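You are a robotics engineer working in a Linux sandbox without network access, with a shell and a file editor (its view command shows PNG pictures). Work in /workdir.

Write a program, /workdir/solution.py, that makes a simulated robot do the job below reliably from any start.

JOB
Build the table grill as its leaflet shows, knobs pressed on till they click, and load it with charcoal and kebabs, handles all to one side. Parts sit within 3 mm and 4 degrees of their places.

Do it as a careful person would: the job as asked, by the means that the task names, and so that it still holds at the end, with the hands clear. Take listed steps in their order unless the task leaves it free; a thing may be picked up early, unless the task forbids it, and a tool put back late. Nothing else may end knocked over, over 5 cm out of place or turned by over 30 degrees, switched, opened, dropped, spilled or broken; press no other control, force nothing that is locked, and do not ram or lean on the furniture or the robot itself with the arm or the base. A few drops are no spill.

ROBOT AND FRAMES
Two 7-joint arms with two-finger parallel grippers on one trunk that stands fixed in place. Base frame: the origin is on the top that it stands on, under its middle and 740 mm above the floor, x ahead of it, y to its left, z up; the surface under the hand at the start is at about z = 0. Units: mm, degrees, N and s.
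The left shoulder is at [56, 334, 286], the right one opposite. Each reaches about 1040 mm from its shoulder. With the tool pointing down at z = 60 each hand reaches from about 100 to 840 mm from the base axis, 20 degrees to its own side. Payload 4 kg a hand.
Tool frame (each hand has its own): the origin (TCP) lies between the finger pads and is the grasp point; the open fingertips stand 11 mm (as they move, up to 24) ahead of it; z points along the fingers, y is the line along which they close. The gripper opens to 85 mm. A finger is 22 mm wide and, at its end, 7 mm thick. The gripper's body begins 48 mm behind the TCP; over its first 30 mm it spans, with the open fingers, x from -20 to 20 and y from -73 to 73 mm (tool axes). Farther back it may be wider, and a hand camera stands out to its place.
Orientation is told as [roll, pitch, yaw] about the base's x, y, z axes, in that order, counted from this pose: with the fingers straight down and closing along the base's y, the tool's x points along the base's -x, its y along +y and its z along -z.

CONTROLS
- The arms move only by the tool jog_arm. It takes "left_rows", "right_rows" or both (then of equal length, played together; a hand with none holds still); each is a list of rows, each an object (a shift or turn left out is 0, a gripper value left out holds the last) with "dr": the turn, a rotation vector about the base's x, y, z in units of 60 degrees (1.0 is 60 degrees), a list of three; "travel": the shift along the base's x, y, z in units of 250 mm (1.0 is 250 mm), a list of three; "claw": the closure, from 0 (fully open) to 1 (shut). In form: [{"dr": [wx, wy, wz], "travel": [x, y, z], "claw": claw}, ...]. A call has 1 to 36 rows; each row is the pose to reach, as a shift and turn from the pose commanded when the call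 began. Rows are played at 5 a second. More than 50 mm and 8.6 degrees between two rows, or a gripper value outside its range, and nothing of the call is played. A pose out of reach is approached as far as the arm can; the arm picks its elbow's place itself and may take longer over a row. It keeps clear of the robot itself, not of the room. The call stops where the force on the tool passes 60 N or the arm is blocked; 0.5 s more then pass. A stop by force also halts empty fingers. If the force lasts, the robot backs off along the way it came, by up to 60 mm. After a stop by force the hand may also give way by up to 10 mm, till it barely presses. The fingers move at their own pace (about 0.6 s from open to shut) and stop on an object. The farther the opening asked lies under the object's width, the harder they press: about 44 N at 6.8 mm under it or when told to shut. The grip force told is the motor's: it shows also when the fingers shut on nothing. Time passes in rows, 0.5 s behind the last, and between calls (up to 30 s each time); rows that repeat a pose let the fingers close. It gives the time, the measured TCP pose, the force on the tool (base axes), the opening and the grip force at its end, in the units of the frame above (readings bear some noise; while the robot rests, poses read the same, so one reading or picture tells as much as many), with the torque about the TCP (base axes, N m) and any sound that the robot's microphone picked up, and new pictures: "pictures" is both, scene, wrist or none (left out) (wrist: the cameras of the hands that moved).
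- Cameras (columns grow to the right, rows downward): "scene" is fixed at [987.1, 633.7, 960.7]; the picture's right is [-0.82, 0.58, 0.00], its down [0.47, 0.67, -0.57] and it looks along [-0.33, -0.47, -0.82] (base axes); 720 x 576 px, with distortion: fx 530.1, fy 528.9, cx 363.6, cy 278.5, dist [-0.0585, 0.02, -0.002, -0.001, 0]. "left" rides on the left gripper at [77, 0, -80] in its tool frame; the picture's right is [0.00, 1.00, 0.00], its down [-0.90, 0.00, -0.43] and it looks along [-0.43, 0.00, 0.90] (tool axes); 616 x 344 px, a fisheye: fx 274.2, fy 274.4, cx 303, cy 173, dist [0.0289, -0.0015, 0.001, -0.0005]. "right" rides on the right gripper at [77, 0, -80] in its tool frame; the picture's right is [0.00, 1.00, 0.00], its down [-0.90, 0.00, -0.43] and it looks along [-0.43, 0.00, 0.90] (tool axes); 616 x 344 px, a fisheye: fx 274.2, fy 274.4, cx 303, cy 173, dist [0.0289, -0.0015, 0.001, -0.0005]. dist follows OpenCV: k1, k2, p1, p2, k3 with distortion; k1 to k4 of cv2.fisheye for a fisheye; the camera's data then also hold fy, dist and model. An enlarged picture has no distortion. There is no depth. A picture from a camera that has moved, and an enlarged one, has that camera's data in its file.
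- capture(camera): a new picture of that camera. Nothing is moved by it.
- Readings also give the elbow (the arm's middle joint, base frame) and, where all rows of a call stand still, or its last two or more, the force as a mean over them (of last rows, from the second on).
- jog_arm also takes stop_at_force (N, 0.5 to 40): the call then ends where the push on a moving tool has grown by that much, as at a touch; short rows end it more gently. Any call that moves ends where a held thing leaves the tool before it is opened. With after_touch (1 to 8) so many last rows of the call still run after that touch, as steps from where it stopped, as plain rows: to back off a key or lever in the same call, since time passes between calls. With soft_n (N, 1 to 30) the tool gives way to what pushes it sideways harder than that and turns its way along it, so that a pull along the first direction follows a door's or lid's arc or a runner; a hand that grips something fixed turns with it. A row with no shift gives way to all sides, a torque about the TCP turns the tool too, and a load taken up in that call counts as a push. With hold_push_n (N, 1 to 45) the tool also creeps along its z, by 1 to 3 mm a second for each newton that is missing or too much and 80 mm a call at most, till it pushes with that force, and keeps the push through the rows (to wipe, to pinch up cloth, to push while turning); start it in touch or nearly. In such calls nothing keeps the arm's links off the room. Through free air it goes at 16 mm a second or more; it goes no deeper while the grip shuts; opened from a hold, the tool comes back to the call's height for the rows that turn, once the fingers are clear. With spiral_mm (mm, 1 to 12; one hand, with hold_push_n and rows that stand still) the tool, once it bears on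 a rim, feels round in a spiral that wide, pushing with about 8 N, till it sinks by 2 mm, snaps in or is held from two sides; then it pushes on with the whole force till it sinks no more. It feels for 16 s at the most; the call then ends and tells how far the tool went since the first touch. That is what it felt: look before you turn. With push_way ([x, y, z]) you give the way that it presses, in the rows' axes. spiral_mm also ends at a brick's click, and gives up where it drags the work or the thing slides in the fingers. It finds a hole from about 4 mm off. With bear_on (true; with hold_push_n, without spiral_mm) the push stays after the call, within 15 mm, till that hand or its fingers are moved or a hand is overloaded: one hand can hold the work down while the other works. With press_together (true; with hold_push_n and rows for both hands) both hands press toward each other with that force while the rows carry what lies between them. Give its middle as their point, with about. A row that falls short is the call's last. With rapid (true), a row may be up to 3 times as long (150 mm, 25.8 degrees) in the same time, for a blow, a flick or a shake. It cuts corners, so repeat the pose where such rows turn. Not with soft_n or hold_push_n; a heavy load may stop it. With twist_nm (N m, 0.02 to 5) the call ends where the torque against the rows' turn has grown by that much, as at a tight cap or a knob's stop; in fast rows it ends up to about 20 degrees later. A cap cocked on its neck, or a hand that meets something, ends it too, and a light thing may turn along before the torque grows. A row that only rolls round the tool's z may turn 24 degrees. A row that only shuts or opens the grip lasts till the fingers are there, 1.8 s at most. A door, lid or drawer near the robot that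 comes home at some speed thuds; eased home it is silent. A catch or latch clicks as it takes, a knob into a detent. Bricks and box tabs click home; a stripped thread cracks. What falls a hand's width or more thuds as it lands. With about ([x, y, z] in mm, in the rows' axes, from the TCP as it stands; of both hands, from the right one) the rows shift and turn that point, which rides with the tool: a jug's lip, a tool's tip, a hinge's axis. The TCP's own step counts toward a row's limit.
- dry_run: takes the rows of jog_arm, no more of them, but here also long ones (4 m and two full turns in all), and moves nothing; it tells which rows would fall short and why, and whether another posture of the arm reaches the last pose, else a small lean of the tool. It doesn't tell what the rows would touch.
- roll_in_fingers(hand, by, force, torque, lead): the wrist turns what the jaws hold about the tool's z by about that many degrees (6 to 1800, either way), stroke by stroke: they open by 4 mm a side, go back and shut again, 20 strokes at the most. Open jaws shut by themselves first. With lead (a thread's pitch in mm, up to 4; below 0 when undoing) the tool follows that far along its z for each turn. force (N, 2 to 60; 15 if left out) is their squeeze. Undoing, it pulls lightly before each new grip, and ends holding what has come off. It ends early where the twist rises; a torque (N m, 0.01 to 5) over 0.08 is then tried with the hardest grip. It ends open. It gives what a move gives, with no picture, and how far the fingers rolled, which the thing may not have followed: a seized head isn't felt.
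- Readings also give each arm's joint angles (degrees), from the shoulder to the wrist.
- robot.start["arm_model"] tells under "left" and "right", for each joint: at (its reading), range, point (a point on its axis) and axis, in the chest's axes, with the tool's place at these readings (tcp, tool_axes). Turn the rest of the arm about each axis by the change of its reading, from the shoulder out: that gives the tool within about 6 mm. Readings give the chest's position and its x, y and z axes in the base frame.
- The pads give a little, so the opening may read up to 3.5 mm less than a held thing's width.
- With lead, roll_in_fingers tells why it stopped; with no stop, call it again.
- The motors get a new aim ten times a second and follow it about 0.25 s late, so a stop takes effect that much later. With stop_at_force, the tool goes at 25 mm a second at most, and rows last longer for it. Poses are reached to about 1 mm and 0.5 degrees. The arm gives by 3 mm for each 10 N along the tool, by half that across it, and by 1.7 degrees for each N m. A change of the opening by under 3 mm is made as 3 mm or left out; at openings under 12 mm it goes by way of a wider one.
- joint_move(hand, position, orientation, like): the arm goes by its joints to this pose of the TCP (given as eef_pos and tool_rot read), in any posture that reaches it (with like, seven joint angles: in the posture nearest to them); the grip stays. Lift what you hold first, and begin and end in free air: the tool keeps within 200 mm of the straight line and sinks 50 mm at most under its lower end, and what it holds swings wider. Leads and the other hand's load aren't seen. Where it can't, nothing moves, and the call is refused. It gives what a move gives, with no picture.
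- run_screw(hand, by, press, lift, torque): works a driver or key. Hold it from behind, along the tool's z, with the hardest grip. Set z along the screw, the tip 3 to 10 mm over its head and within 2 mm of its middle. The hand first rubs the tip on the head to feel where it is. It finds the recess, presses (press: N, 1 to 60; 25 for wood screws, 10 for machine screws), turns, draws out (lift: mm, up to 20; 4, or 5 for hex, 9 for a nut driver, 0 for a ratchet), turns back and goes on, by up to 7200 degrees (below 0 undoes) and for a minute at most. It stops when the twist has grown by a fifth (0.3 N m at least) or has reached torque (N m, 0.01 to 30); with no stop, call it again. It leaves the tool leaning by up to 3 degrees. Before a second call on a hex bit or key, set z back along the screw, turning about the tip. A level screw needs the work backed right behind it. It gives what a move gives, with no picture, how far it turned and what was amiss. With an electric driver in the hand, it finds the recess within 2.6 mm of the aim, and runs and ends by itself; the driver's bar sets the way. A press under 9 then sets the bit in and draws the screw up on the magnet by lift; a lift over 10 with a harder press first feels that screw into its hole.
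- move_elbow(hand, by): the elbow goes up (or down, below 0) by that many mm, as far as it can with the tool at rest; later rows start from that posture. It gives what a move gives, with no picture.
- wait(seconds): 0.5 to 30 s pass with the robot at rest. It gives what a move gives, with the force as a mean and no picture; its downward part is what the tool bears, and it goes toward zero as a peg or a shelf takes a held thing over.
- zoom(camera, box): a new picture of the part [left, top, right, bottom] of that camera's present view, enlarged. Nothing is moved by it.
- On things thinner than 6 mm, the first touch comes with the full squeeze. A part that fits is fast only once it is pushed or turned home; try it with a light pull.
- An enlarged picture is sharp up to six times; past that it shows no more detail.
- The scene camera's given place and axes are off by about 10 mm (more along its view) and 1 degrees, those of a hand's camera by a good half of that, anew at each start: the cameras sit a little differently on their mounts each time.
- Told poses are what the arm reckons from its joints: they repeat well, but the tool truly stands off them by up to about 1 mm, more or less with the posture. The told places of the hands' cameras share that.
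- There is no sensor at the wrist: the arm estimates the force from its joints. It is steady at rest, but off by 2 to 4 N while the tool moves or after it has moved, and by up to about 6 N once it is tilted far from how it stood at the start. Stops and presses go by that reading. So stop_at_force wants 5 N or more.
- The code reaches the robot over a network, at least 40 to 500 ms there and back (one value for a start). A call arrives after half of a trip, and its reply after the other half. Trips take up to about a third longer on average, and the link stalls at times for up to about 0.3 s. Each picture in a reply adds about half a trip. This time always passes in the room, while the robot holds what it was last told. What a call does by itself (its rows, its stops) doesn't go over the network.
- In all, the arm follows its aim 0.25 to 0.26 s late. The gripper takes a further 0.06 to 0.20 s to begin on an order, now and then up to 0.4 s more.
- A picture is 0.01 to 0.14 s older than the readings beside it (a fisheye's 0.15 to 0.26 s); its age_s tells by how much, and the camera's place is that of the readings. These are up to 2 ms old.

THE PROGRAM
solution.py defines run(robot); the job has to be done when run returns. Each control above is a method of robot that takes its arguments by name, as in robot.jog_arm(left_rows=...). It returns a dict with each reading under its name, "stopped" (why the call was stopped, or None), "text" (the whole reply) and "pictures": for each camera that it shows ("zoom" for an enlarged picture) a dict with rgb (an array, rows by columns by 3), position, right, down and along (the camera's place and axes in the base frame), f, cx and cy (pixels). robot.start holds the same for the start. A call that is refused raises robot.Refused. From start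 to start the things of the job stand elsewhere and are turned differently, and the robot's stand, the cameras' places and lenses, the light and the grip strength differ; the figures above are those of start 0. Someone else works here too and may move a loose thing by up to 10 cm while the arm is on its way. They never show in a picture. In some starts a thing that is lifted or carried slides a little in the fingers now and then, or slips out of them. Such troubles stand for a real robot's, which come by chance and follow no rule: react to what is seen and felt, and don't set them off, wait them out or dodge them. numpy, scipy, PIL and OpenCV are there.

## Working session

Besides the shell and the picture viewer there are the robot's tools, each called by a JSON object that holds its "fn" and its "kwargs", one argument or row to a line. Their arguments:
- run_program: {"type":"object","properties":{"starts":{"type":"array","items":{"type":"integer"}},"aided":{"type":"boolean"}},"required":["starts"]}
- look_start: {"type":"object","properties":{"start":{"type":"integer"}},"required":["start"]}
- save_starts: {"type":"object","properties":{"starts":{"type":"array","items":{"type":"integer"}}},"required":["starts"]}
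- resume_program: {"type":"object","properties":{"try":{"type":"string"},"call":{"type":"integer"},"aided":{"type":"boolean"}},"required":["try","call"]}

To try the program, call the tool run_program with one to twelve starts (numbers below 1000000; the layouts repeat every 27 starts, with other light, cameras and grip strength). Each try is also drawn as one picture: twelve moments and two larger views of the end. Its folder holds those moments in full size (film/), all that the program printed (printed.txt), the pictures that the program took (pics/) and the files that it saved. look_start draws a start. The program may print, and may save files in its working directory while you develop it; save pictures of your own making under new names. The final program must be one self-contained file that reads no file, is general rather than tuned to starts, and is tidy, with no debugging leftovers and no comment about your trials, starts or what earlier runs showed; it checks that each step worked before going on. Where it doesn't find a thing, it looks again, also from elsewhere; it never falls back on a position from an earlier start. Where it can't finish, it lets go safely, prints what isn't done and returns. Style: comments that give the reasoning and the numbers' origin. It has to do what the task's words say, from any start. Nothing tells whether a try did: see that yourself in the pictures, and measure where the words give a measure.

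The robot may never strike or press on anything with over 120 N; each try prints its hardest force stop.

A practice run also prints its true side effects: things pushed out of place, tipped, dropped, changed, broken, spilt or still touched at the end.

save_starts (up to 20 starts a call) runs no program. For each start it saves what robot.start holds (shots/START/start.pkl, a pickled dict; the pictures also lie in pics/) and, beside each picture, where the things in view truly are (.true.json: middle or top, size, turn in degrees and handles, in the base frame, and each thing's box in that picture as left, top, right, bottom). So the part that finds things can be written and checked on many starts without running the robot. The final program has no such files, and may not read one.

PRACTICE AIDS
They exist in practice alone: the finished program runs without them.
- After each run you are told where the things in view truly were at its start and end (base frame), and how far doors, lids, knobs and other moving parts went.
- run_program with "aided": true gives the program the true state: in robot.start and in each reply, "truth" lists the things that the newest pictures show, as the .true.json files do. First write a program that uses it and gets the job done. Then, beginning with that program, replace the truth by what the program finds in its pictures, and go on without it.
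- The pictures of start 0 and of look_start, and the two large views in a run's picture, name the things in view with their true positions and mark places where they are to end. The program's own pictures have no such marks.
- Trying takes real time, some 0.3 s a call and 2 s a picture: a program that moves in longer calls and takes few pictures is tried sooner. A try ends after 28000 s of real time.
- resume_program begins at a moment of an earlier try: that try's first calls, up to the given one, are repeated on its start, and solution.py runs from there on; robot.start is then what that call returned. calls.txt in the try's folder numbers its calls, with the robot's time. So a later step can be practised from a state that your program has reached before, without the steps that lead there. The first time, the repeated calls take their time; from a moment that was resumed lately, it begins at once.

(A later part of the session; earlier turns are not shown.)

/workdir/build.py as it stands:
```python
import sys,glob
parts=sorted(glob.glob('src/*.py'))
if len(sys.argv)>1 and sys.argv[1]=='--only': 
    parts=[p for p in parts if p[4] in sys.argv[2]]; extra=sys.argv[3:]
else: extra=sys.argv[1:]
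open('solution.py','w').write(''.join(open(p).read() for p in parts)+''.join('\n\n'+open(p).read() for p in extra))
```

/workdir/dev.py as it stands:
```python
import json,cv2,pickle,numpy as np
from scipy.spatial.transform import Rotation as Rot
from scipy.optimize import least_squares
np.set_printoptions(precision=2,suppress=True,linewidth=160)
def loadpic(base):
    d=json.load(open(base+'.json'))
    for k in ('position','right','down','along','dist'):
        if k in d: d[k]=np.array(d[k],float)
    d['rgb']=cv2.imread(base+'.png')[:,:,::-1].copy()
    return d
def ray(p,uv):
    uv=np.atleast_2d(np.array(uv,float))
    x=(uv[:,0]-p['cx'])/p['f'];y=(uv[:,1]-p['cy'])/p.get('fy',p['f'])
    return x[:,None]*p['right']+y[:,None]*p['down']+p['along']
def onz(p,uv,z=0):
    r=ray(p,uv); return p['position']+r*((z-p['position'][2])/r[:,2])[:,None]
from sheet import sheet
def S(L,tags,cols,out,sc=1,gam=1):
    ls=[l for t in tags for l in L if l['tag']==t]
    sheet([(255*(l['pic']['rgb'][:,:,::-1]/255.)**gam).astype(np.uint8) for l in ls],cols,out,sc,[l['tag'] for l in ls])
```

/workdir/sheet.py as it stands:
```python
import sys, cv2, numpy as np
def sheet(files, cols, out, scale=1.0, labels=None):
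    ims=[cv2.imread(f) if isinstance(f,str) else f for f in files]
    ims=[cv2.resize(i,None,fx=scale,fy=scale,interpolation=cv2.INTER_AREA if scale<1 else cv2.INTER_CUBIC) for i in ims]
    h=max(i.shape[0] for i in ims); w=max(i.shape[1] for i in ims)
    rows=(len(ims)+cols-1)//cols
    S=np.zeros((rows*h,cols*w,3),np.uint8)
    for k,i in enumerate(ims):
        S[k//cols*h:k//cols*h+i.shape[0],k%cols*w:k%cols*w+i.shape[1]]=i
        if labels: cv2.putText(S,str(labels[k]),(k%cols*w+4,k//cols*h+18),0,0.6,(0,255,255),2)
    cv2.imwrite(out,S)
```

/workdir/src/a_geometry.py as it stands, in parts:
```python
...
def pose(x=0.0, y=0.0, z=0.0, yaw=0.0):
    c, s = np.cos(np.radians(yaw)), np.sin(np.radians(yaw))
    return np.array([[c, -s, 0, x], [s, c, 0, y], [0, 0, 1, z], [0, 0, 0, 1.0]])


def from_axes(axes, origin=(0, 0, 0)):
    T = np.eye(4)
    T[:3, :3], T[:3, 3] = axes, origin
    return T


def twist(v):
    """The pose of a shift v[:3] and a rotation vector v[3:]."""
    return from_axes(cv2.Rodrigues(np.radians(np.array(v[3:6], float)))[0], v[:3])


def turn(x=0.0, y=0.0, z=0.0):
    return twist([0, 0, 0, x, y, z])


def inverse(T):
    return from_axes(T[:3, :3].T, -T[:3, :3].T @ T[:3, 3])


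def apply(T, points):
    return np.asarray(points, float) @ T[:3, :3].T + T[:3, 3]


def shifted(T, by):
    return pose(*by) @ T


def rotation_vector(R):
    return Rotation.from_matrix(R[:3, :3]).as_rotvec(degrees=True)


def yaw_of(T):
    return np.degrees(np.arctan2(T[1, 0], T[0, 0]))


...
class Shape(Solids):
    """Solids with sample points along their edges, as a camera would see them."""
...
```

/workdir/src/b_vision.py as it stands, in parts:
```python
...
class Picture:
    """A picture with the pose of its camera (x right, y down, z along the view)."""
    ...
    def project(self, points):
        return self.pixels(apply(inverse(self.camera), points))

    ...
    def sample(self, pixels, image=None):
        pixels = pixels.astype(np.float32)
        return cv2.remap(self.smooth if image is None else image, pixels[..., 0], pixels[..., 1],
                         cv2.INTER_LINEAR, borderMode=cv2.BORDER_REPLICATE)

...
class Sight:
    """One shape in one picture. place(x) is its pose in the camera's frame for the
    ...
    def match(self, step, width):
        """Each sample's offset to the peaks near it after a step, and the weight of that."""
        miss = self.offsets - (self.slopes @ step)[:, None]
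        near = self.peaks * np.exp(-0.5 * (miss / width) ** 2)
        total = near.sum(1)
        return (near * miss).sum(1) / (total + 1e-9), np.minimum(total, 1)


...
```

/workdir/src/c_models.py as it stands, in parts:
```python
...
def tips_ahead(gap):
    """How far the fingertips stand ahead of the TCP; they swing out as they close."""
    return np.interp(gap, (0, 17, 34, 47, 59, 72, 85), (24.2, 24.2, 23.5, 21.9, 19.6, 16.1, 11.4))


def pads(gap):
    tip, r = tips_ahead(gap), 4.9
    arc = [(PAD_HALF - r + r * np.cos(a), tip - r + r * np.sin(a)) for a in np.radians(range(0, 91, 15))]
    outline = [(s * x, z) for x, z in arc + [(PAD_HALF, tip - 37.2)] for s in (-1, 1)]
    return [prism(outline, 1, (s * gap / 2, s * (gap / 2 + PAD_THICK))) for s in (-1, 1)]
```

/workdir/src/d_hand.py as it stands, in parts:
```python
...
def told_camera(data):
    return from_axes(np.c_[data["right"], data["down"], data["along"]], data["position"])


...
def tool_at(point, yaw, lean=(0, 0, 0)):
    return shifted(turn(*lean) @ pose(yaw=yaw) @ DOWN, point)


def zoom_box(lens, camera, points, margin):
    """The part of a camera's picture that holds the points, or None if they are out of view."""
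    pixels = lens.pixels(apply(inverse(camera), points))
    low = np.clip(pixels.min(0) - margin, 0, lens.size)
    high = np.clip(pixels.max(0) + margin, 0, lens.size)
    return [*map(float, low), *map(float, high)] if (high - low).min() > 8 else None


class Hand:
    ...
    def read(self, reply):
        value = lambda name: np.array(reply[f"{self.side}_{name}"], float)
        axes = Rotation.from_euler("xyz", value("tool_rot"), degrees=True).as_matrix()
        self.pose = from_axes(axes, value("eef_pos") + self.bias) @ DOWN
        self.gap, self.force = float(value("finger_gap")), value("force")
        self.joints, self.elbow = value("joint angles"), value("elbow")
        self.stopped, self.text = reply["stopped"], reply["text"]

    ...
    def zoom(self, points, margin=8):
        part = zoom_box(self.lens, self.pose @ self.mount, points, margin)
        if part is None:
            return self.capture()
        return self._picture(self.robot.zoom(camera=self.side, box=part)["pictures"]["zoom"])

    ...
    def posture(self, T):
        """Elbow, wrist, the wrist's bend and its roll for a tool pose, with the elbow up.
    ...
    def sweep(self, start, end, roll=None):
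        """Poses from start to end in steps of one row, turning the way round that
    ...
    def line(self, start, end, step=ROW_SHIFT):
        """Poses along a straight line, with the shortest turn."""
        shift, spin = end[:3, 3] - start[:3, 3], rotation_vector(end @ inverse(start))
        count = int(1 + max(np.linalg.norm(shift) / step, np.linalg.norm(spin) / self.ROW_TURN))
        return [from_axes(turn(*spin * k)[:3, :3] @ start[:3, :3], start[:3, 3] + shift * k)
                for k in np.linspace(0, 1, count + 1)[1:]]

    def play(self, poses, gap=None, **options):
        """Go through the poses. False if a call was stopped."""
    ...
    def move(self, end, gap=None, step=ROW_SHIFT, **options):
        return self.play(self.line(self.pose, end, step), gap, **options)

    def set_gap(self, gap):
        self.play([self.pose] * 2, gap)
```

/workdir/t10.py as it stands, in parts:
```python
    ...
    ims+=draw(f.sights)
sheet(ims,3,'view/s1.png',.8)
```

```bash
cd /workdir; mkdir -p dev; cat > dev/x1.py <<'E'
import pickle,time,re
np.set_printoptions(precision=2,suppress=True,linewidth=160)
def grasp(x,y,yaw,lean,low,top,width):
    R=pose(yaw=yaw)@DOWN@turn(y=lean);a=np.radians(abs(lean));tip=tips_ahead(width)
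    z=low+(tip-4.9)*np.cos(a)+6.1*np.sin(a)+4.9
    along=(z-(low+top)/2)/np.cos(a)
    return shifted(R,np.array([x,y,(low+top)/2])-along*R[:3,2])
def run(robot):
    L,R=Hand(robot,'left'),Hand(robot,'right');log=[]
    L.mount=MOUNT@twist([0.99,-3.55,3.0,0.1,0.45,-0.19]);R.mount=MOUNT@twist([-3.3,0.3,-8.8,-0.56,-0.66,-0.18])
    sc=Picture(robot.start['pictures']['scene'],told_camera(robot.start['pictures']['scene']))
    def keep(tag,p,h,**k):
        log.append(dict(tag=tag,pic=p,pose=h.pose.copy(),gap=h.gap,**k));return p
    def scene(tag,h,pts,**k):
        d=robot.zoom(camera='scene',box=zoom_box(sc,sc.camera,pts,8))['pictures']['zoom']
        return keep(tag,Picture(d,told_camera(d)),h,**k)
    def say(tag,h,T=None):
        extra=[l for l in h.heard.split('\n') if not re.match(r'(left|right)_|t:|chest|(left|right) joints',l)]
        print(tag,h.side,'pos',h.pose[:3,3],'' if T is None else 'err %s %s'%(h.pose[:3,3]-T[:3,3],rotation_vector(h.pose@inverse(T))),'F',h.force,'gap',h.gap,'roll %.0f/%.0f'%(h.roll,h.posture(h.pose)[3]),'elb',h.elbow-h.posture(h.pose)[0],h.stopped,extra,'%.0f'%(time.time()-t0))
    def go(h,T,z=235,gap=None):
        a=h.pose.copy();a[2,3]=max(z,a[2,3]);b=T.copy();b[2,3]=max(z,b[2,3])
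        h.play(h.line(h.pose,a)+h.sweep(a,b,h.roll)+h.line(b,T)+[T],gap);say('go',h,T)
    def fit(h,kind,T,tag,s=(3,3,0,0,0,2)):
        p=keep(tag,h.zoom(apply(T,SHAPES[kind].corners)),h,kind=kind,T=T)
        scr=Shape(pads(h.gap)).at(inverse(h.mount))
        f=Fit([Sight(p,SHAPES[kind],lambda x:inverse(p.camera)@T@twist(x),scr)],s)
        print('fit',kind,f.x,'sup %.2f'%f.support);return T@twist(f.x)
    t0=time.time()
    go(R,tool_at((400,-300,380),-60))
    z=sc.camera[:3,1];y=sc.camera[:3,0];x=np.cross(y,z)
    P=from_axes(np.c_[x,y,z],(650,330,300))
    go(L,P,300)
    C=box((-110,110),(-80,80),(-170,30))
    for g in (85,58,25,3):
        L.set_gap(g);say('gap',L);scene('prof%d'%g,L,apply(L.pose,C))
    for r in (90,180):
        go(L,P@turn(z=r),300,85);scene('profr%d'%r,L,apply(L.pose,C))
    go(L,tool_at((330,450,330),60),330)
    F=[pose(524,100,0,94)]
    def do(h,kind,T,G,seat,width,opening,up=60,press=10,tag=None,lift=235,s=(3,3,0,0,0,2)):
        tag=tag or kind
        print('=====',tag)
        go(h,shifted(T@G,(0,0,up)),gap=opening)
        T=fit(h,kind,T,tag+' pre',s)
        A=T@G
        h.play(h.line(h.pose,shifted(A,(0,0,25)))+h.line(shifted(A,(0,0,25)),A,12)+[A]);say('down',h,A)
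        h.set_gap(0);say('grip',h,A)
        G=inverse(T)@h.pose
        corners=SHAPES[kind].corners
        keep(tag+' grip',h.zoom(apply(T,corners)),h,kind=kind,G=G)
        over={'knob':22,'long wall':102,'short wall':102,'briquette':90,'kebab':35}.get(kind,30)
        go(h,shifted(F[0]@seat@G,(0,0,over)),lift)
        keep(tag+' held',h.zoom(apply(h.pose@inverse(G),corners)),h,kind=kind,G=G)
        scene(tag+' scene',h,np.r_[apply(h.pose@inverse(G),corners),apply(F[0],SHAPES['frame'].corners)],kind=kind,G=G)
        B=F[0]@seat@G
        h.move(shifted(B,(0,0,over)));say('align',h,shifted(B,(0,0,over)))
        if kind=='knob':
            h.move(shifted(B,(0,0,-12)),step=3,stop_at_force=35)
        else: h.move(shifted(B,(0,0,-4)),step=10,stop_at_force=press)
        say('set',h,B)
        scene(tag+' set',h,np.r_[apply(h.pose@inverse(G),corners),apply(F[0],SHAPES['frame'].corners)],kind=kind,G=G)
        h.set_gap(width+5 if kind=='briquette' else width+12);say('open',h)
        h.move(shifted(h.pose,(0,0,70)));say('up',h)
        keep(tag+' after',h.zoom(apply(F[0]@seat,corners)),h,kind=kind,T=F[0]@seat)
        pickle.dump(log,open('log.pkl','wb'))
    def frame(h,yaw):
        go(h,tool_at((500,80,290),yaw),290)
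        F[0]=fit(h,'frame',F[0],'frame');print(F[0][:3,3],yaw_of(F[0]))
    def park(h):
        go(h,tool_at((330,450,330),60) if h is L else tool_at((400,-300,380),-60),330)
    frame(R,-30)
    do(R,'pan',pose(761,-270,0,88),grasp(0,47.2,180,0,6,20,1.6),pose(z=17.5),1.6,22)
    park(R);frame(L,20)
    do(L,'grate',pose(460,417,0,78),grasp(0,-46.5,0,0,12,26,3),pose(z=31.5),3,22)
    park(L);frame(R,-30)
    do(R,'long wall',pose(507,-192,10,106),grasp(0,0,180,0,68,90,3),pose(0,65,17.5),3,22,tag='lw1')
    do(R,'long wall',pose(547,-181,10,106),grasp(0,0,180,0,68,90,3),pose(0,-65,17.5),3,22,tag='lw2')
    do(R,'short wall',pose(588,-170,10,106),grasp(0,0,180,20,68,90,3),pose(125,0,17.5,90),3,22,tag='sw1')
    do(R,'short wall',pose(628,-158,10,106),grasp(0,0,180,0,68,90,3),pose(-125,0,17.5,90),3,22,tag='sw2')
    park(R);frame(L,20)
    do(L,'knob',pose(694,148,0,94),grasp(0,0,0,0,3,18,25),pose(125,-65,109),25,42,tag='k1',s=(4,4,0,0,0,0))
    do(L,'knob',pose(746,258,0,180),grasp(0,0,0,15,3,18,25),pose(125,65,109,86),25,42,tag='k2',s=(4,4,0,0,0,0))
    do(L,'briquette',pose(662,40,0,10),grasp(0,0,90,0,11,28,54),pose(0,0,42,-90),54,72,tag='b1')
    do(L,'kebab',pose(699,337,4,-4)@pose(-19.5),grasp(100,0,180,20,3,18,14),pose(75,0,95.5+1-12,-90),14,32,tag='keb1')
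    park(L)
    scene('end',L,apply(F[0],SHAPES['frame'].corners))
    pickle.dump([{k:(v.__dict__ if k=='pic' else v) for k,v in l.items()} for l in log],open('log.pkl','wb'))
E
sed -i "s/        pickle.dump(log,open('log.pkl','wb'))/        pickle.dump([{k:(v.__dict__ if k=='pic' else v) for k,v in l.items()} for l in log],open('log.pkl','wb'))/; s/log.append(dict(tag=tag,pic=p,/q=__import__('copy').copy(p);q.smooth=None;log.append(dict(tag=tag,pic=q,/" dev/x1.py
python build.py --only abcd dev/x1.py; python -c "import solution"
```

```text
(no output)
```

{"fn": "run_program", "kwargs": {
  "starts": [0],
  "aided": true
}}

```text
start 0: the program ran to its end; ended at 242 s after 168 calls; force stops 0; side effects: none; picture: runs/006_start0/film.png
truly, at the start (base frame, mm): black grill frame middle [524.0, 100.0, 60.0], turned 94.0 degrees; steel ash pan middle [761.0, -270.0, 10.0], turned 88.0 degrees; iron coal grate middle [460.0, 417.0, 13.0], turned 78.0 degrees; long grill wall middle [547.0, -181.0, 55.0], turned 106.0 degrees; short grill wall middle [628.0, -158.0, 55.0], turned 106.0 degrees; long grill wall middle [507.0, -192.0, 55.0], turned 106.0 degrees; short grill wall middle [588.0, -170.0, 55.0], turned 106.0 degrees; charcoal briquette middle [805.0, -66.0, 14.0], turned -49.0 degrees; charcoal briquette middle [724.0, -65.0, 14.0], turned -52.0 degrees; charcoal briquette middle [781.0, 94.0, 14.0], turned -36.0 degrees; charcoal briquette middle [662.0, 40.0, 14.0], turned -80.0 degrees; charcoal briquette middle [800.0, 182.0, 14.0], turned -27.0 degrees; seekh kebab middle [699.0, 337.0, 16.0], turned 86.0 degrees; seekh kebab middle [702.0, 393.0, 16.0], turned 86.0 degrees; seekh kebab middle [706.0, 449.0,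 16.0], turned 86.0 degrees; seekh kebab middle [710.0, 505.0, 16.0], turned 86.0 degrees
truly, at the end (base frame, mm): black grill frame middle [524.0, 100.0, 60.0], turned 94.0 degrees; steel ash pan middle [523.0, 100.0, 28.0], turned 94.0 degrees; iron coal grate middle [523.0, 99.0, 45.0], turned 94.0 degrees; long grill wall middle [588.0, 106.0, 63.0], turned 94.0 degrees; short grill wall middle [533.0, -25.0, 63.0], turned -175.0 degrees; long grill wall middle [458.0, 94.0, 63.0], turned 94.0 degrees; short grill wall middle [536.0, 123.0, 80.0], turned 125.0 degrees; charcoal briquette middle [805.0, -66.0, 14.0], turned -49.0 degrees; charcoal briquette middle [724.0, -65.0, 14.0], turned -52.0 degrees; charcoal briquette middle [781.0, 94.0, 14.0], turned -36.0 degrees; charcoal briquette middle [496.0, 93.0, 78.0], turned -83.0 degrees; charcoal briquette middle [800.0, 182.0, 14.0], turned -27.0 degrees; seekh kebab middle [536.0, 176.0, 98.0], turned 94.0 degrees; seekh kebab middle [702.0, 393.0, 16.0], turned 86.0 degrees; seekh kebab middle [706.0, 449.0, 16.0], turned 86.0 degrees; seekh kebab middle [710.0, 505.0, 16.0], turned 86.0 degrees
1] gap 53.8 roll 142/125 elb [ 42.99  83.28 -33.51] None [] 293
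go left pos [523.69  98.7  163.93] err [-0.16  0.2  -0.61] [ 0.21 -0.19  0.04] F [-1.2  0.  -0.6] gap 53.8 roll 147/121 elb [ 73.01 113.84 -39.24] None [] 299
align left pos [523.47  98.07 164.69] err [-0.38 -0.43  0.15] [ 0.21 -0.19  0.04] F [-0.8  0.2 -0.6] gap 53.8 roll 147/121 elb [ 72.66 114.01 -38.41] None [] 302
set left pos [523.17  98.37 120.69] err [-0.68 -0.13 46.15] [ 0.23 -0.38  0.15] F [-1.8  0.3  1.5] gap 53.8 roll 149/121 elb [ 71.45 116.2  -39.85] stopped in row 6 (left hand): the force on the tool changed by as much as was asked; the commanded pose now lies on the row's line, as far along as the tool got ["stopped in row 6 (left hand): the force on the tool changed by as much as was asked; the commanded pose now lies on the row's line, as far along as the tool got"] 306
open left pos [523.47  98.57 120.89]  F [-1.1  0.4 -0.1] gap 58.9 roll 148/120 elb [ 70.48 118.13 -40.68] None [] 309
up left pos [524.07  98.47 191.19]  F [-0.2  1.3  0.8] gap 58.9 roll 145/120 elb [ 71.24 109.57 -36.39] None [] 310
===== keb1
go left pos [772.29 331.42  91.96] err [-0.62 -0.41 -0.16] [ 0.19 -0.01  0.07] F [-1.2 -0.2 -1.7] gap 31.6 roll 192/174 elb [  2.19  74.89 -14.47] None [] 314
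fit kebab [-0.07 -0.06  0.   -0.   -0.    0.42] sup 0.91
down left pos [773.61 332.6   31.84] err [ 0.73  0.13 -0.28] [-0.17  0.21 -0.39] F [-0.7 -0.3 -0.2] gap 31.6 roll 193/173 elb [ -0.21  72.54 -13.84] None [] 316
grip left pos [773.71 332.7   32.04] err [ 0.83  0.23 -0.08] [-0.17  0.21 -0.39] F [-0.1  0.   0.2] gap 12.1 roll 193/173 elb [ -0.19  72.48 -13.87] None [] 318
go left pos [611.31 181.14 147.76] err [-0.12  0.39  0.22] [-0.09 -0.11  0.31] F [-0.6  0.5 -0.5] gap 12.1 roll 229/214 elb [20.36 52.44 -5.13] None [] 324
align left pos [612.02 180.27 147.09] err [ 0.59 -0.47 -0.45] [ 0.01 -0.1  -0.15] F [-1.1 -1.1 -1.1] gap 12.1 roll 228/214 elb [20.26 52.94 -5.65] None [] 327
set left pos [610.62 180.47 113.19] err [-0.81 -0.27  0.65] [ 0.   -0.   -0.15] F [-1.6  2.5  6.9] gap 12.1 roll 231/216 elb [18.24 48.85 -5.18] None [] 331
open left pos [610.52 180.47 113.29]  F [-0.1  1.4  0. ] gap 26.1 roll 231/216 elb [18.34 47.78 -5.38] None [] 336
up left pos [610.32 180.97 178.59]  F [-1.5 -0.6 -0.1] gap 26.1 roll 225/212 elb [20.92 52.05 -5.67] None [] 337
go left pos [330.09 449.37 330.41] err [ 0.09 -0.63  0.41] [-0.45  0.03  0.2 ] F [-1.3 -0.8  0.6] gap 26.1 roll 35/36 elb [-0.12  1.15  0.74] None [] 342
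```

```bash
cd /workdir; sed -e 's/stopped in row \([0-9]*\)[^]]*\]/STOP\1/' runs/006_start0/printed.txt | cut -c1-190 | head -130
```

```text
go right pos [ 399.94 -300.62  380.23] err [-0.06 -0.62  0.23] [-0.22 -0.01 -0.1 ] F [ 1.7  0.6 -1.5] gap 85.0 roll 295/295 elb [-0.23 -5.54  0.39] None [] 2
go left pos [650.35 329.75 299.75] err [ 0.35 -0.25 -0.25] [ 0.13  0.12 -0.08] F [-1.7  0.2 -2.2] gap 85.0 roll 118/112 elb [ 45.99  82.21 -17.54] None [] 5
gap left pos [650.25 329.85 299.95]  F [-1.7  0.2 -2.2] gap 85.0 roll 118/112 elb [ 46.15  82.31 -16.75] None [] 6
gap left pos [650.25 329.85 299.85]  F [-1.5  0.2 -2.4] gap 58.5 roll 118/112 elb [ 46.11  82.33 -16.73] None [] 8
gap left pos [650.25 329.85 299.85]  F [-1.6  0.1 -2.2] gap 25.4 roll 118/112 elb [ 46.11  82.33 -16.73] None [] 9
gap left pos [650.25 329.85 299.85]  F [-1.7  0.  -2.2] gap 2.7 roll 118/112 elb [ 46.11  82.33 -16.73] None [] 11
go left pos [649.55 330.45 300.55] err [-0.45  0.45  0.55] [ 0.05 -0.16  0.07] F [ 0.1  1.2 -1.7] gap 85.0 roll 29/23 elb [ 53.94  94.06 -23.29] None [] 15
go left pos [650.55 330.45 299.15] err [ 0.55  0.45 -0.85] [0.24 0.11 0.3 ] F [ 0.6  1.1 -1.3] gap 85.0 roll 296/292 elb [26.46 51.18 -5.49] None [] 21
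go left pos [329.75 449.65 330.25] err [-0.25 -0.35  0.25] [0.32 0.16 0.1 ] F [-0.4  0.7 -0.3] gap 85.0 roll 76/37 elb [-17.88 216.8  -58.43] None [] 26
go right pos [500.24  80.88 289.73] err [ 0.24  0.88 -0.27] [0.32 0.16 0.3 ] F [ 1.3 -0.2 -0.9] gap 85.0 roll 283/287 elb [ 22.31 -22.47  -2.23] None [] 29
fit frame [ 0.2   0.14 -0.   -0.   -0.    1.27] sup 0.98
[523.85 100.19   0.  ] 95.27065047667715
===== pan
go right pos [ 713.41 -268.77   90.32] err [-0.42 -0.42  0.12] [-0.1 -0.1 -0.3] F [ 1.6  0.  -1.8] gap 21.8 roll 262/262 elb [ 0.15 -6.01  0.5 ] None [] 33
fit pan [ 0.6  -0.06 -0.    0.   -0.    0.04] sup 0.89
down right pos [ 714.18 -267.76   29.91] err [ 0.27  0.03 -0.29] [-0.1  -0.1  -0.24] F [ 1.6 -0.7 -1.1] gap 21.8 roll 262/262 elb [-0.02 -5.85  1.17] None [] 35
grip right pos [ 713.78 -267.36   29.81] err [-0.13  0.43 -0.39] [ 0.1   0.1  -0.24] F [ 1.9 -1.1 -1.7] gap 2.7 roll 262/262 elb [-0.17 -6.44  0.99] None [] 37
go right pos [476.63  95.66  77.12] err [-0.03 -0.6  -0.19] [ 0.12 -0.19  0.17] F [ 0.3  1.  -2.6] gap 2.7 roll 228/230 elb [ 8.54 -8.29  0.05] None [] 44
align right pos [476.85  95.74  77.38] err [ 0.18 -0.52  0.07] [ 0.12 -0.19  0.17] F [ 0.7  0.5 -2.6] gap 2.7 roll 228/230 elb [ 8.49 -8.27  0.08] None [] 47
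set right pos [478.05  96.24  49.48] err [ 1.38 -0.02  2.17] [-0.12  0.19 -0.23] F [ 3.5 -0.3 -0.8] gap 2.7 roll 228/229 elb [ 8.61 -9.23 -0.05] STOP4 51
open right pos [477.25  96.94  49.88]  F [ 2.5  0.8 -0.1] gap 14.0 roll 228/229 elb [ 8.26 -8.63  0.02] None [] 53
up right pos [476.35  96.74 119.98]  F [ 2.   0.5 -0.9] gap 14.0 roll 228/229 elb [ 9.54 -9.66 -0.11] None [] 54
go right pos [ 400.17 -299.89  379.52] err [ 0.17  0.11 -0.48] [0.17 0.1  0.3 ] F [ 1.  -0.1 -2. ] gap 14.0 roll 296/295 elb [-0.79 -4.49  0.54] None [] 58
go left pos [499.65  79.65 289.85] err [-0.35 -0.35 -0.15] [-0.22  0.03  0.1 ] F [0.3 0.4 1.5] gap 85.0 roll 80/50 elb [118.79 123.88 -67.61] None [] 60
fit frame [-1.91  0.6  -0.   -0.    0.   -0.84] sup 0.89
[523.43  98.23   0.  ] 94.42991691276458
===== grate
go left pos [505.82 407.39  96.33] err [0.33 0.06 0.13] [ 0.3   0.45 -0.1 ] F [-1.1  2.  -0.3] gap 21.4 roll 108/69 elb [-13.16 175.37 -61.09] None [] 64
fit grate [-0.28  0.2   0.   -0.    0.   -0.07] sup 0.93
down left pos [505.25 407.84  35.91] err [ 0.04  0.79 -0.29] [ 0.    0.   -0.03] F [-1.4  0.2  1.1] gap 21.4 roll 112/68 elb [-21.21 171.71 -59.62] None [] 66
grip left pos [505.15 407.64  35.81] err [-0.06  0.59 -0.39] [-0.28 -0.35 -0.03] F [-0.3 -0.3  0.4] gap 2.7 roll 112/67 elb [-21.46 172.85 -60.32] None [] 68
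go left pos [569.73 102.33  97.15] err [ 0.17 -0.04 -0.15] [ 0.41 -0.17  0.  ] F [-1.5  0.1 -4.8] gap 2.7 roll 147/119 elb [ 67.63 124.33 -48.28] None [] 74
align left pos [569.85 102.38  97.85] err [0.29 0.02 0.55] [ 0.01 -0.1   0.  ] F [-1.3 -0.6 -4.6] gap 2.7 roll 147/119 elb [ 67.96 125.8  -47.74] None [] 77
set left pos [569.75 102.28  67.85] err [ 0.19 -0.08  0.55] [-0.14  0.49 -0.  ] F [-0.6  2.2 -1. ] gap 2.7 roll 148/118 elb [ 64.64 126.52 -48.31] STOP4 80
open left pos [569.15 102.78  67.95]  F [-0.1  1.6  0.1] gap 14.8 roll 148/118 elb [ 64.76 126.5  -48.48] None [] 82
up left pos [569.25 101.68 138.45]  F [-2.8  0.6  0. ] gap 14.8 roll 145/118 elb [ 67.58 119.61 -45.18] None [] 83
go left pos [330.07 450.65 329.18] err [ 0.07  0.65 -0.82] [-0.01 -0.22  0.2 ] F [ 0.6 -0.5  0. ] gap 14.8 roll 66/36 elb [-28.72 160.81 -31.32] None [] 87
go right pos [499.57  80.21 289.52] err [-0.43  0.21 -0.48] [-0.09  0.05  0.2 ] F [ 1.5  0.3 -2. ] gap 14.0 roll 283/287 elb [ 20.87 -22.25  -2.02] None [] 89
fit frame [0.88 0.25 0.   0.   0.   0.3 ] sup 0.94
[523.11  99.09   0.  ] 94.73318720910031
===== lw1
go right pos [ 507.32 -192.72  162.18] err [ 0.32 -0.72 -0.02] [-0.19 -0.05 -0.2 ] F [ 0.1 -0.5 -0.5] gap 21.8 roll 268/268 elb [ 1.83 -9.09  0.37] None [] 92
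fit long wall [-0.84 -0.59  0.   -0.    0.    0.03] sup 0.99
down right pos [ 507.87 -192.34  102.53] err [0.07 0.3  0.33] [ 0.12 -0.07 -0.23] F [ 1.1 -0.9  0.1] gap 21.8 roll 268/269 elb [  1.98 -10.8    0.84] None [] 94
grip right pos [ 507.87 -192.34  102.53] err [0.07 0.3  0.33] [ 0.12 -0.07 -0.23] F [ 1.  -1.1  0. ] gap 2.7 roll 268/269 elb [  1.98 -10.8    0.84] None [] 96
go right pos [458.69  94.32 212.51] err [0.23 0.31 0.48] [ 0.12 -0.19  0.4 ] F [ 2.2 -0.2 -3.6] gap 2.7 roll 228/228 elb [ 5.72 -5.69  0.11] None [] 103
align right pos [458.29  94.75 210.97] err [-0.17  0.75 -1.06] [-0.41  0.07 -0.1 ] F [ 1.3 -0.3 -3.2] gap 2.7 roll 227/227 elb [ 5.32 -5.34  0.49] None [] 107
set right pos [459.29  93.05 110.67] err [ 0.83 -0.95  0.64] [ 0.21 -0.18 -0.2 ] F [ 4.2 -1.6  4.7] gap 2.7 roll 227/228 elb [ 7.07 -6.39  0.28] None [] 117
open right pos [459.29  93.05 110.77]  F [ 2.9  0.  -0.5] gap 14.8 roll 227/228 elb [ 6.59 -7.41  0.3 ] None [] 122
up right pos [458.19  93.05 177.87]  F [ 1.9  0.7 -0.9] gap 14.8 roll 227/228 elb [ 7.41 -7.91  0.82] None [] 123
===== lw2
go right pos [ 547.45 -181.25  160.7 ] err [ 0.45 -0.25 -1.5 ] [-0.08  0.29  0.1 ] F [ 2.4 -0.5 -2.4] gap 21.8 roll 267/269 elb [  3.6  -14.48   0.33] None [] 126
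fit long wall [-0.54 -0.36  0.    0.    0.    0.18] sup 0.99
down right pos [ 547.7  -180.92  102.51] err [0.21 0.51 0.31] [ 0.32 -0.01 -0.18] F [-0.2  0.8 -0.5] gap 21.8 roll 267/269 elb [  3.94 -17.13   0.59] None [] 128
grip right pos [ 547.7  -180.82  102.81] err [0.21 0.61 0.61] [ 0.32 -0.01 -0.18] F [-0.3  0.6  0.1] gap 2.7 roll 267/269 elb [  4.08 -17.14   0.49] None [] 131
go right pos [587.38 104.65 211.29] err [-0.83 -0.36 -1.02] [-0.09 -0.11  0.45] F [ 0.2 -0.4 -4.1] gap 2.7 roll 235/236 elb [ 3.98 -6.94  2.62] None [] 138
align right pos [588.86 104.73 213.11] err [ 0.65 -0.28  0.79] [ 0.02 -0.2  -0.05] F [ 0.2 -0.5 -4. ] gap 2.7 roll 235/235 elb [ 4.   -5.84 -0.09] None [] 141
set right pos [589.16 105.73 110.51] err [0.95 0.72 0.19] [ 0.02 -0.2  -0.15] F [ 1.9 -0.4  5.2] gap 2.7 roll 234/235 elb [ 5.92 -8.    0.84] None [] 151
open right pos [588.96 105.73 110.61]  F [2.8 0.6 1.7] gap 14.8 roll 234/235 elb [ 6.06 -7.97  0.59] None [] 155
up right pos [588.46 105.73 177.11]  F [ 1.4 -0.2 -1.8] gap 14.8 roll 234/235 elb [ 4.78 -6.69  0.85] None [] 156
===== sw1
go right pos [ 588.84 -175.42  162.17] err [-0.58 -0.48 -0.96] [ 0.02  0.3  -0.3 ] F [ 2.2 -1.3 -1.3] gap 21.8 roll 282/289 elb [  3.65 -44.5   -2.49] None [] 159
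fit short wall [-0.38  1.2  -0.   -0.    0.    0.52] sup 1.00
down right pos [ 588.36 -175.    103.56] err [-0.05  0.62  0.44] [-0.03  0.09  0.02] F [ 2.6 -1.2 -0.7] gap 21.8 roll 284/293 elb [  4.56 -49.18  -4.89] None [] 162
grip right pos [ 588.36 -175.1   103.56] err [-0.05  0.52  0.44] [-0.1  -0.03 -0.02] F [ 3.  -1.2 -0.6] gap 2.7 roll 285/293 elb [  5.01 -49.29  -5.35] None [] 164
go right pos [538.11 103.42 234.74] err [  20.72 -120.72   21.68] [ -0.73  -3.66 -23.11] F [ 0.9  0.5 -2.6] gap 2.7 roll 300/299 elb [ 1.28 -6.25  7.4 ] None ['right hand out of reach, appro
align right pos [536.33 107.93 232.66] err [  18.94 -116.21   19.6 ] [ -0.63  -3.78 -22.65] F [ 1.2 -0.2 -1.8] gap 2.7 roll 300/300 elb [ 2.62 -5.91  3.47] None ['right hand out of reach, ap
set right pos [534.03 113.23 225.96] err [  16.64 -110.91  114.9 ] [ -0.18  -3.62 -21.37] F [ 1.   0.9 -2.3] gap 2.7 roll 301/301 elb [ 2.05 -5.8   5.29] None ['right hand out of reach, appr
open right pos [534.13 113.23 225.16]  F [ 0.9  0.5 -1.1] gap 14.8 roll 301/301 elb [ 2.03 -5.86  5.32] None [] 182
up right pos [532.53 112.03 236.76]  F [ 1.4  0.9 -1.9] gap 14.8 roll 301/300 elb [ 0.82 -6.2  10.02] None ['right hand out of reach, approached as far as the arm can: row 1 (row 1: joint 4,
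===== sw2
go right pos [ 627.65 -158.21  161.05] err [-0.35 -0.21 -1.15] [-0.32  0.01  0.1 ] F [ 1.3  0.2 -2.4] gap 21.8 roll 278/269 elb [-11.41  39.52  -3.41] None [] 187
fit short wall [-0.27  1.75 -0.    0.    0.    0.73] sup 1.00
down right pos [ 626.72 -159.18  102.54] err [ 0.33 -0.44  0.34] [ 0.38  0.11 -0.13] F [ 1.  -0.9 -1.5] gap 21.8 roll 280/270 elb [-11.21  38.77  -3.22] None [] 190
grip right pos [ 626.72 -159.08  102.64] err [ 0.33 -0.34  0.44] [ 0.41  0.02 -0.13] F [ 1.2 -0.9 -0.9] gap 2.7 roll 280/270 elb [-10.86  38.82  -3.61] None [] 192
go right pos [533.59 -24.65 212.49] err [-0.24  0.59  0.35] [ 0.03 -0.4  -0.2 ] F [ 0.7 -0.8 -2. ] gap 2.7 roll 332/332 elb [ 1.02 -4.37  0.53] None [] 200
align right pos [533.8  -25.14 211.54] err [-0.03  0.1  -0.6 ] [0.3  0.02 0.2 ] F [ 0.3 -0.6 -2.3] gap 2.7 roll 333/333 elb [ 1.24 -4.6   0.61] None [] 203
set right pos [534.9  -25.14 110.44] err [1.07 0.1  0.3 ] [-0.11  0.09  0.2 ] F [ 1.7 -0.9  2.2] gap 2.7 roll 333/332 elb [ 0.92 -2.34  0.11] None [] 213
open right pos [534.8  -25.14 110.34]  F [ 2.2 -0.2 -1.3] gap 14.8 roll 333/332 elb [ 0.84 -3.46  1.1 ] None [] 218
up right pos [533.7  -25.34 177.04]  F [ 1.3  1.  -1.7] gap 14.8 roll 332/332 elb [ 2.94 -5.75  1.06] None [] 219
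go right pos [ 400.15 -300.48  379.75] err [ 0.15 -0.48 -0.25] [0.11 0.41 0.  ] F [ 1.6  0.6 -0.9] gap 14.8 roll 297/295 elb [-1.79  1.41  0.65] None [] 223
go left pos [500.17  78.75 289.58] err [ 0.17 -1.25 -0.42] [0.09 0.35 0.1 ] F [1.1 1.1 0.6] gap 14.8 roll 77/50 elb [101.7  113.63 -52.21] None [] 225
fit frame [-0.61  0.1   0.   -0.    0.   -0.36] sup 0.73
[523.05  98.47   0.  ] 94.37789001525834
===== k1
go left pos [693.83 149.28  87.11] err [-0.17  1.28  0.24] [ 0.31 -0.08 -0.3 ] F [-1.   1.3  0.1] gap 42.1 roll 127/110 elb [ 31.98  89.49 -33.78] None [] 229
fit knob [ 0.04 -3.45 -0.    0.    0.    0.  ] sup 0.90
down left pos [697.03 148.56  27.02] err [-0.41  0.28  0.15] [ 0.31 -0.08 -0.3 ] F [-2.   0.6 -0.5] gap 42.1 roll 127/110 elb [ 29.66  91.56 -33.43] None [] 231
grip left pos [697.13 147.66  27.62] err [-0.31 -0.62  0.75] [0.1  0.01 0.1 ] F [0.2 1.4 0.1] gap 23.0 roll 128/110 elb [ 29.5   91.39 -33.21] None [] 233
go left pos [578.56 227.46 158.35] err [ 0.54  0.01 -0.27] [ 0.01 -0.1  -0.38] F [-0.2  0.8 -0.3] gap 23.0 roll 131/105 elb [ 38.87 127.42 -39.05] None [] 239
align left pos [577.6  227.94 158.53] err [-0.41  0.49 -0.08] [ 0.   -0.    0.12] F [0.6 0.2 0.7] gap 23.0 roll 131/106 elb [ 39.45 127.23 -38.58] None [] 242
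set left pos [578.6  228.24 137.23] err [0.59 0.79 0.62] [ 0.23 -0.38  0.12] F [-4.4  3.4 21.7] gap 23.0 roll 132/106 elb [ 38.6  128.47 -39.4 ] None [] 248
open left pos [578.2  228.24 137.33]  F [-1.1  0.   0.6] gap 37.1 roll 132/106 elb [ 37.71 127.34 -38.54] None [] 252
up left pos [577.9  227.24 194.83]  F [ 0.3  0.4 -1.1] gap 37.1 roll 129/106 elb [ 39.77 120.25 -35.93] None [] 253
===== k2
go left pos [741.8  257.51  87.27] err [ 0.44 -0.49 -0.53] [0.1  0.   0.23] F [-1.  -1.5 -0.2] gap 42.5 roll 204/189 elb [ 11.04  67.38 -12.42] None [] 257
fit knob [-3.61 -2.81 -0.   -0.    0.   -0.  ] sup 0.05
down left pos [745.11 261.46  27.85] err [0.13 0.65 0.05] [ 0.1   0.1  -0.27] F [-1.1 -0.9  0.8] gap 42.5 roll 204/188 elb [  8.32  66.06 -11.56] None [] 258
grip left pos [745.31 261.46  28.15] err [0.33 0.65 0.35] [ 0.1  -0.   -0.27] F [-0.8 -0.8  1.1] gap 24.2 roll 204/188 elb [  8.52  66.06 -11.88] None [] 260
go left pos [443.04 218.9  159.34] err [-1.35  0.13  0.19] [ 0.   -0.1   0.12] F [-0.4  0.5  0.8] gap 24.2 roll 226/210 elb [22.16 49.83 -4.38] None [] 267
align left pos [446.01 217.92 159.05] err [ 1.62 -0.84 -0.1 ] [ 0.   -0.1   0.22] F [-0.3  0.3  0.5] gap 24.2 roll 226/210 elb [21.56 50.77 -4.63] None [] 270
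set left pos [444.51 218.32 137.15] err [ 0.12 -0.44 -0.  ] [ 0.1  -0.8  -0.25] F [-7.5  1.1 27.2] gap 23.0 roll 231/213 elb [20.54 48.69 -3.79] None [] 276
open left pos [444.41 218.42 137.35]  F [-0.5 -0.1  0.2] gap 37.1 roll 231/213 elb [20.79 48.57 -3.88] None [] 281
up left pos [443.61 219.12 195.55]  F [-1.1 -0.3 -0.8] gap 37.1 roll 219/206 elb [18.75 45.59 -3.07] None [] 282
===== b1
go left pos [661.57  39.9   90.22] err [-0.43 -0.1  -1.33] [ 0.43 -0.13  0.1 ] F [-1.7  1.9 -1. ] gap 72.5 roll 142/126 elb [ 44.5   78.84 -31.63] None [] 286
fit briquette [ 0.05  0.58  0.    0.    0.   -0.18] sup 0.92
down left pos [662.94  40.88  31.34] err [ 0.99  0.3  -0.22] [-0.05  0.3  -0.22] F [ 0.3  0.9 -0.1] gap 72.5 roll 142/125 elb [ 43.24  82.21 -33.11] None [] 289
grip left pos [662.74  40.68  32.54] err [0.79 0.1  0.98] [-0.33  0.15 -0.32] F [-0.4  0.6  1.1] gap 53.8 roll 142/125 elb [ 42.99  83.28 -33.51] None [] 293
go left pos [523.69  98.7  163.93] err [-0.16  0.2  -0.61] [ 0.21 -0.19  0.04] F [-1.2  0.  -0.6] gap 53.8 roll 147/121 elb [ 73.01 113.84 -39.24] None [] 299
align left pos [523.47  98.07 164.69] err [-0.38 -0.43  0.15] [ 0.21 -0.19  0.04] F [-0.8  0.2 -0.6] gap 53.8 roll 147/121 elb [ 72.66 114.01 -38.41] None [] 302
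set left pos [523.17  98.37 120.69] err [-0.68 -0.13 46.15] [ 0.23 -0.38  0.15] F [-1.8  0.3  1.5] gap 53.8 roll 149/121 elb [ 71.45 116.2  -39.85] STOP6 306
open left pos [523.47  98.57 120.89]  F [-1.1  0.4 -0.1] gap 58.9 roll 148/120 elb [ 70.48 118.13 -40.68] None [] 309
up left pos [524.07  98.47 191.19]  F [-0.2  1.3  0.8] gap 58.9 roll 145/120 elb [ 71.24 109.57 -36.39] None [] 310
===== keb1
go left pos [772.29 331.42  91.96] err [-0.62 -0.41 -0.16] [ 0.19 -0.01  0.07] F [-1.2 -0.2 -1.7] gap 31.6 roll 192/174 elb [  2.19  74.89 -14.47] None [] 314
fit kebab [-0.07 -0.06  0.   -0.   -0.    0.42] sup 0.91
down left pos [773.61 332.6   31.84] err [ 0.73  0.13 -0.28] [-0.17  0.21 -0.39] F [-0.7 -0.3 -0.2] gap 31.6 roll 193/173 elb [ -0.21  72.54 -13.84] None [] 316
grip left pos [773.71 332.7   32.04] err [ 0.83  0.23 -0.08] [-0.17  0.21 -0.39] F [-0.1  0.   0.2] gap 12.1 roll 193/173 elb [ -0.19  72.48 -13.87] None [] 318
go left pos [611.31 181.14 147.76] err [-0.12  0.39  0.22] [-0.09 -0.11  0.31] F [-0.6  0.5 -0.5] gap 12.1 roll 229/214 elb [20.36 52.44 -5.13] None [] 324
align left pos [612.02 180.27 147.09] err [ 0.59 -0.47 -0.45] [ 0.01 -0.1  -0.15] F [-1.1 -1.1 -1.1] gap 12.1 roll 228/214 elb [20.26 52.94 -5.65] None [] 327
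set left pos [610.62 180.47 113.19] err [-0.81 -0.27  0.65] [ 0.   -0.   -0.15] F [-1.6  2.5  6.9] gap 12.1 roll 231/216 elb [18.24 48.85 -5.18] None [] 331
open left pos [610.52 180.47 113.29]  F [-0.1  1.4  0. ] gap 26.1 roll 231/216 elb [18.34 47.78 -5.38] None [] 336
up left pos [610.32 180.97 178.59]  F [-1.5 -0.6 -0.1] gap 26.1 roll 225/212 elb [20.92 52.05 -5.67] None [] 337
go left pos [330.09 449.37 330.41] err [ 0.09 -0.63  0.41] [-0.45  0.03  0.2 ] F [-1.3 -0.8  0.6] gap 26.1 roll 35/36 elb [-0.12  1.15  0.74] None [] 342
```

View /workdir/runs/006_start0/film.png

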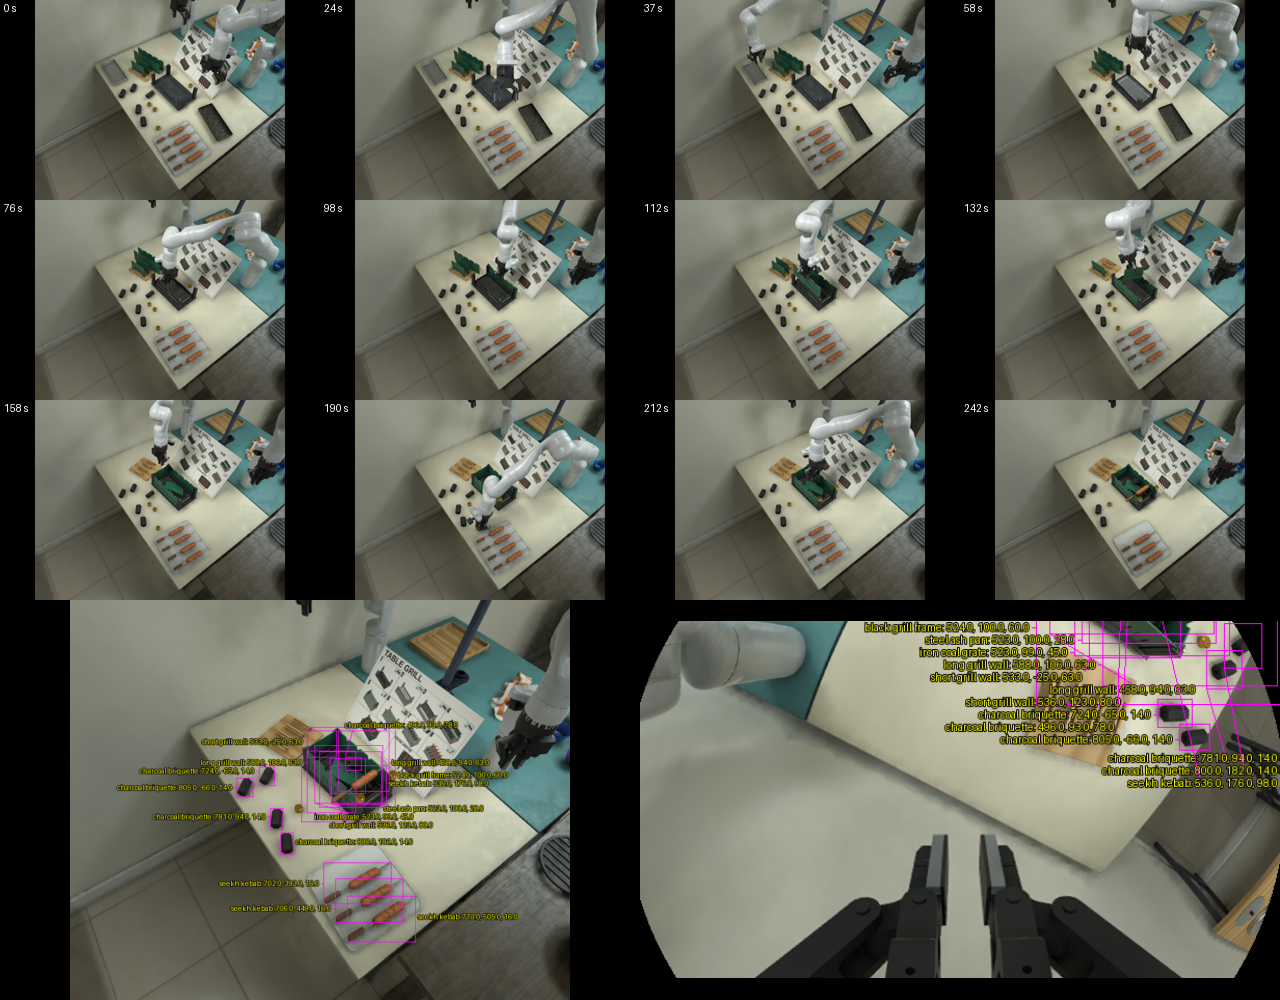

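```bash
cd /workdir; grep -m2 'out of reach' runs/006_start0/printed.txt | cut -c150-900; cat > dv.py <<'E'
from dev import *
import glob,time
for p in sorted(glob.glob('src/*.py')): exec(open(p).read())
def mk(d):
    p=Picture.__new__(Picture);p.__dict__.update(d);p.smooth=cv2.GaussianBlur(p.rgb.astype(np.float32),(0,0),.8);return p
def load(run):
    L=pickle.load(open(f'runs/{run}/log.pkl','rb'))
    for l in L:l['pic']=mk(l['pic'])
    return {l['tag']:l for l in L}
def bgr(im,gam=.75): return (255*(im[:,:,::-1]/255.)**gam).astype(np.uint8)
def show(D,tags,cols,out='view/s1.png',sc=1,gam=.75): sheet([bgr(D[t]['pic'].rgb,gam) for t in tags],cols,out,sc,tags)
def draw(sights,k=1,gam=.7):
    out={}
    for s in sights:
        if id(s.picture) not in out:
            out[id(s.picture)]=cv2.resize(bgr(s.picture.rgb,gam),None,fx=k,fy=k,interpolation=cv2.INTER_CUBIC)
        im=out[id(s.picture)]
        for p,h in zip(s.pixels,getattr(s,'hits',np.ones(len(s.pixels)))):
            cv2.circle(im,tuple(np.round(((p+.5)*k-.5)*16).astype(int)),16,(0,255,0) if h else (0,0,255),-1,cv2.LINE_AA,4)
    return list(out.values())
E
cat > t11.py <<'E'
from dv import *
D=load('006_start0')
def prof(tag,ax,k=2.4):
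    l=D[tag];p=l['pic']
    u,v=np.meshgrid(np.arange(-110,120,1/k),np.arange(-180,40,1/k))
    P=np.dstack([u*(ax==0),u*(ax==1),v])
    o=bgr(p.sample(p.project(apply(l['pose'],P)),p.rgb),.55);g=o.copy()
    for a in range(-110,120,10):
        cv2.line(g,(int((a+110)*k),0),(int((a+110)*k),3000),(0,255,255),1)
        if a%20==0:cv2.putText(o,str(a),(int((a+110)*k)-12,35),0,.4,(0,0,255),1)
    for a in range(-180,40,10):
        cv2.line(g,(0,int((a+180)*k)),(3000,int((a+180)*k)),(0,255,255),1);cv2.putText(o,str(a),(0,int((a+180)*k)),0,.4,(0,0,255),1)
    return cv2.addWeighted(o,.85,g,.15,0)
t=['prof85','prof58','prof25','prof3','profr90','profr180']
sheet([prof(a,0 if a=='profr90' else 1) for a in t],3,'view/s1.png',1,t)
E
python t11.py
```

```text
4 ] None ['right hand out of reach, approached as far as the arm can: row 11 (row 11: joint 4, 6 at its end (1 is at the shoulder); short by 11.0 mm and 2.0 degrees)'] 172
 3.47] None ['right hand out of reach, approached as far as the arm can: row 1 (row 1: joint 4, 6 at its end (1 is at the shoulder); short by 38.0 mm and 7.0 degrees)'] 177
```

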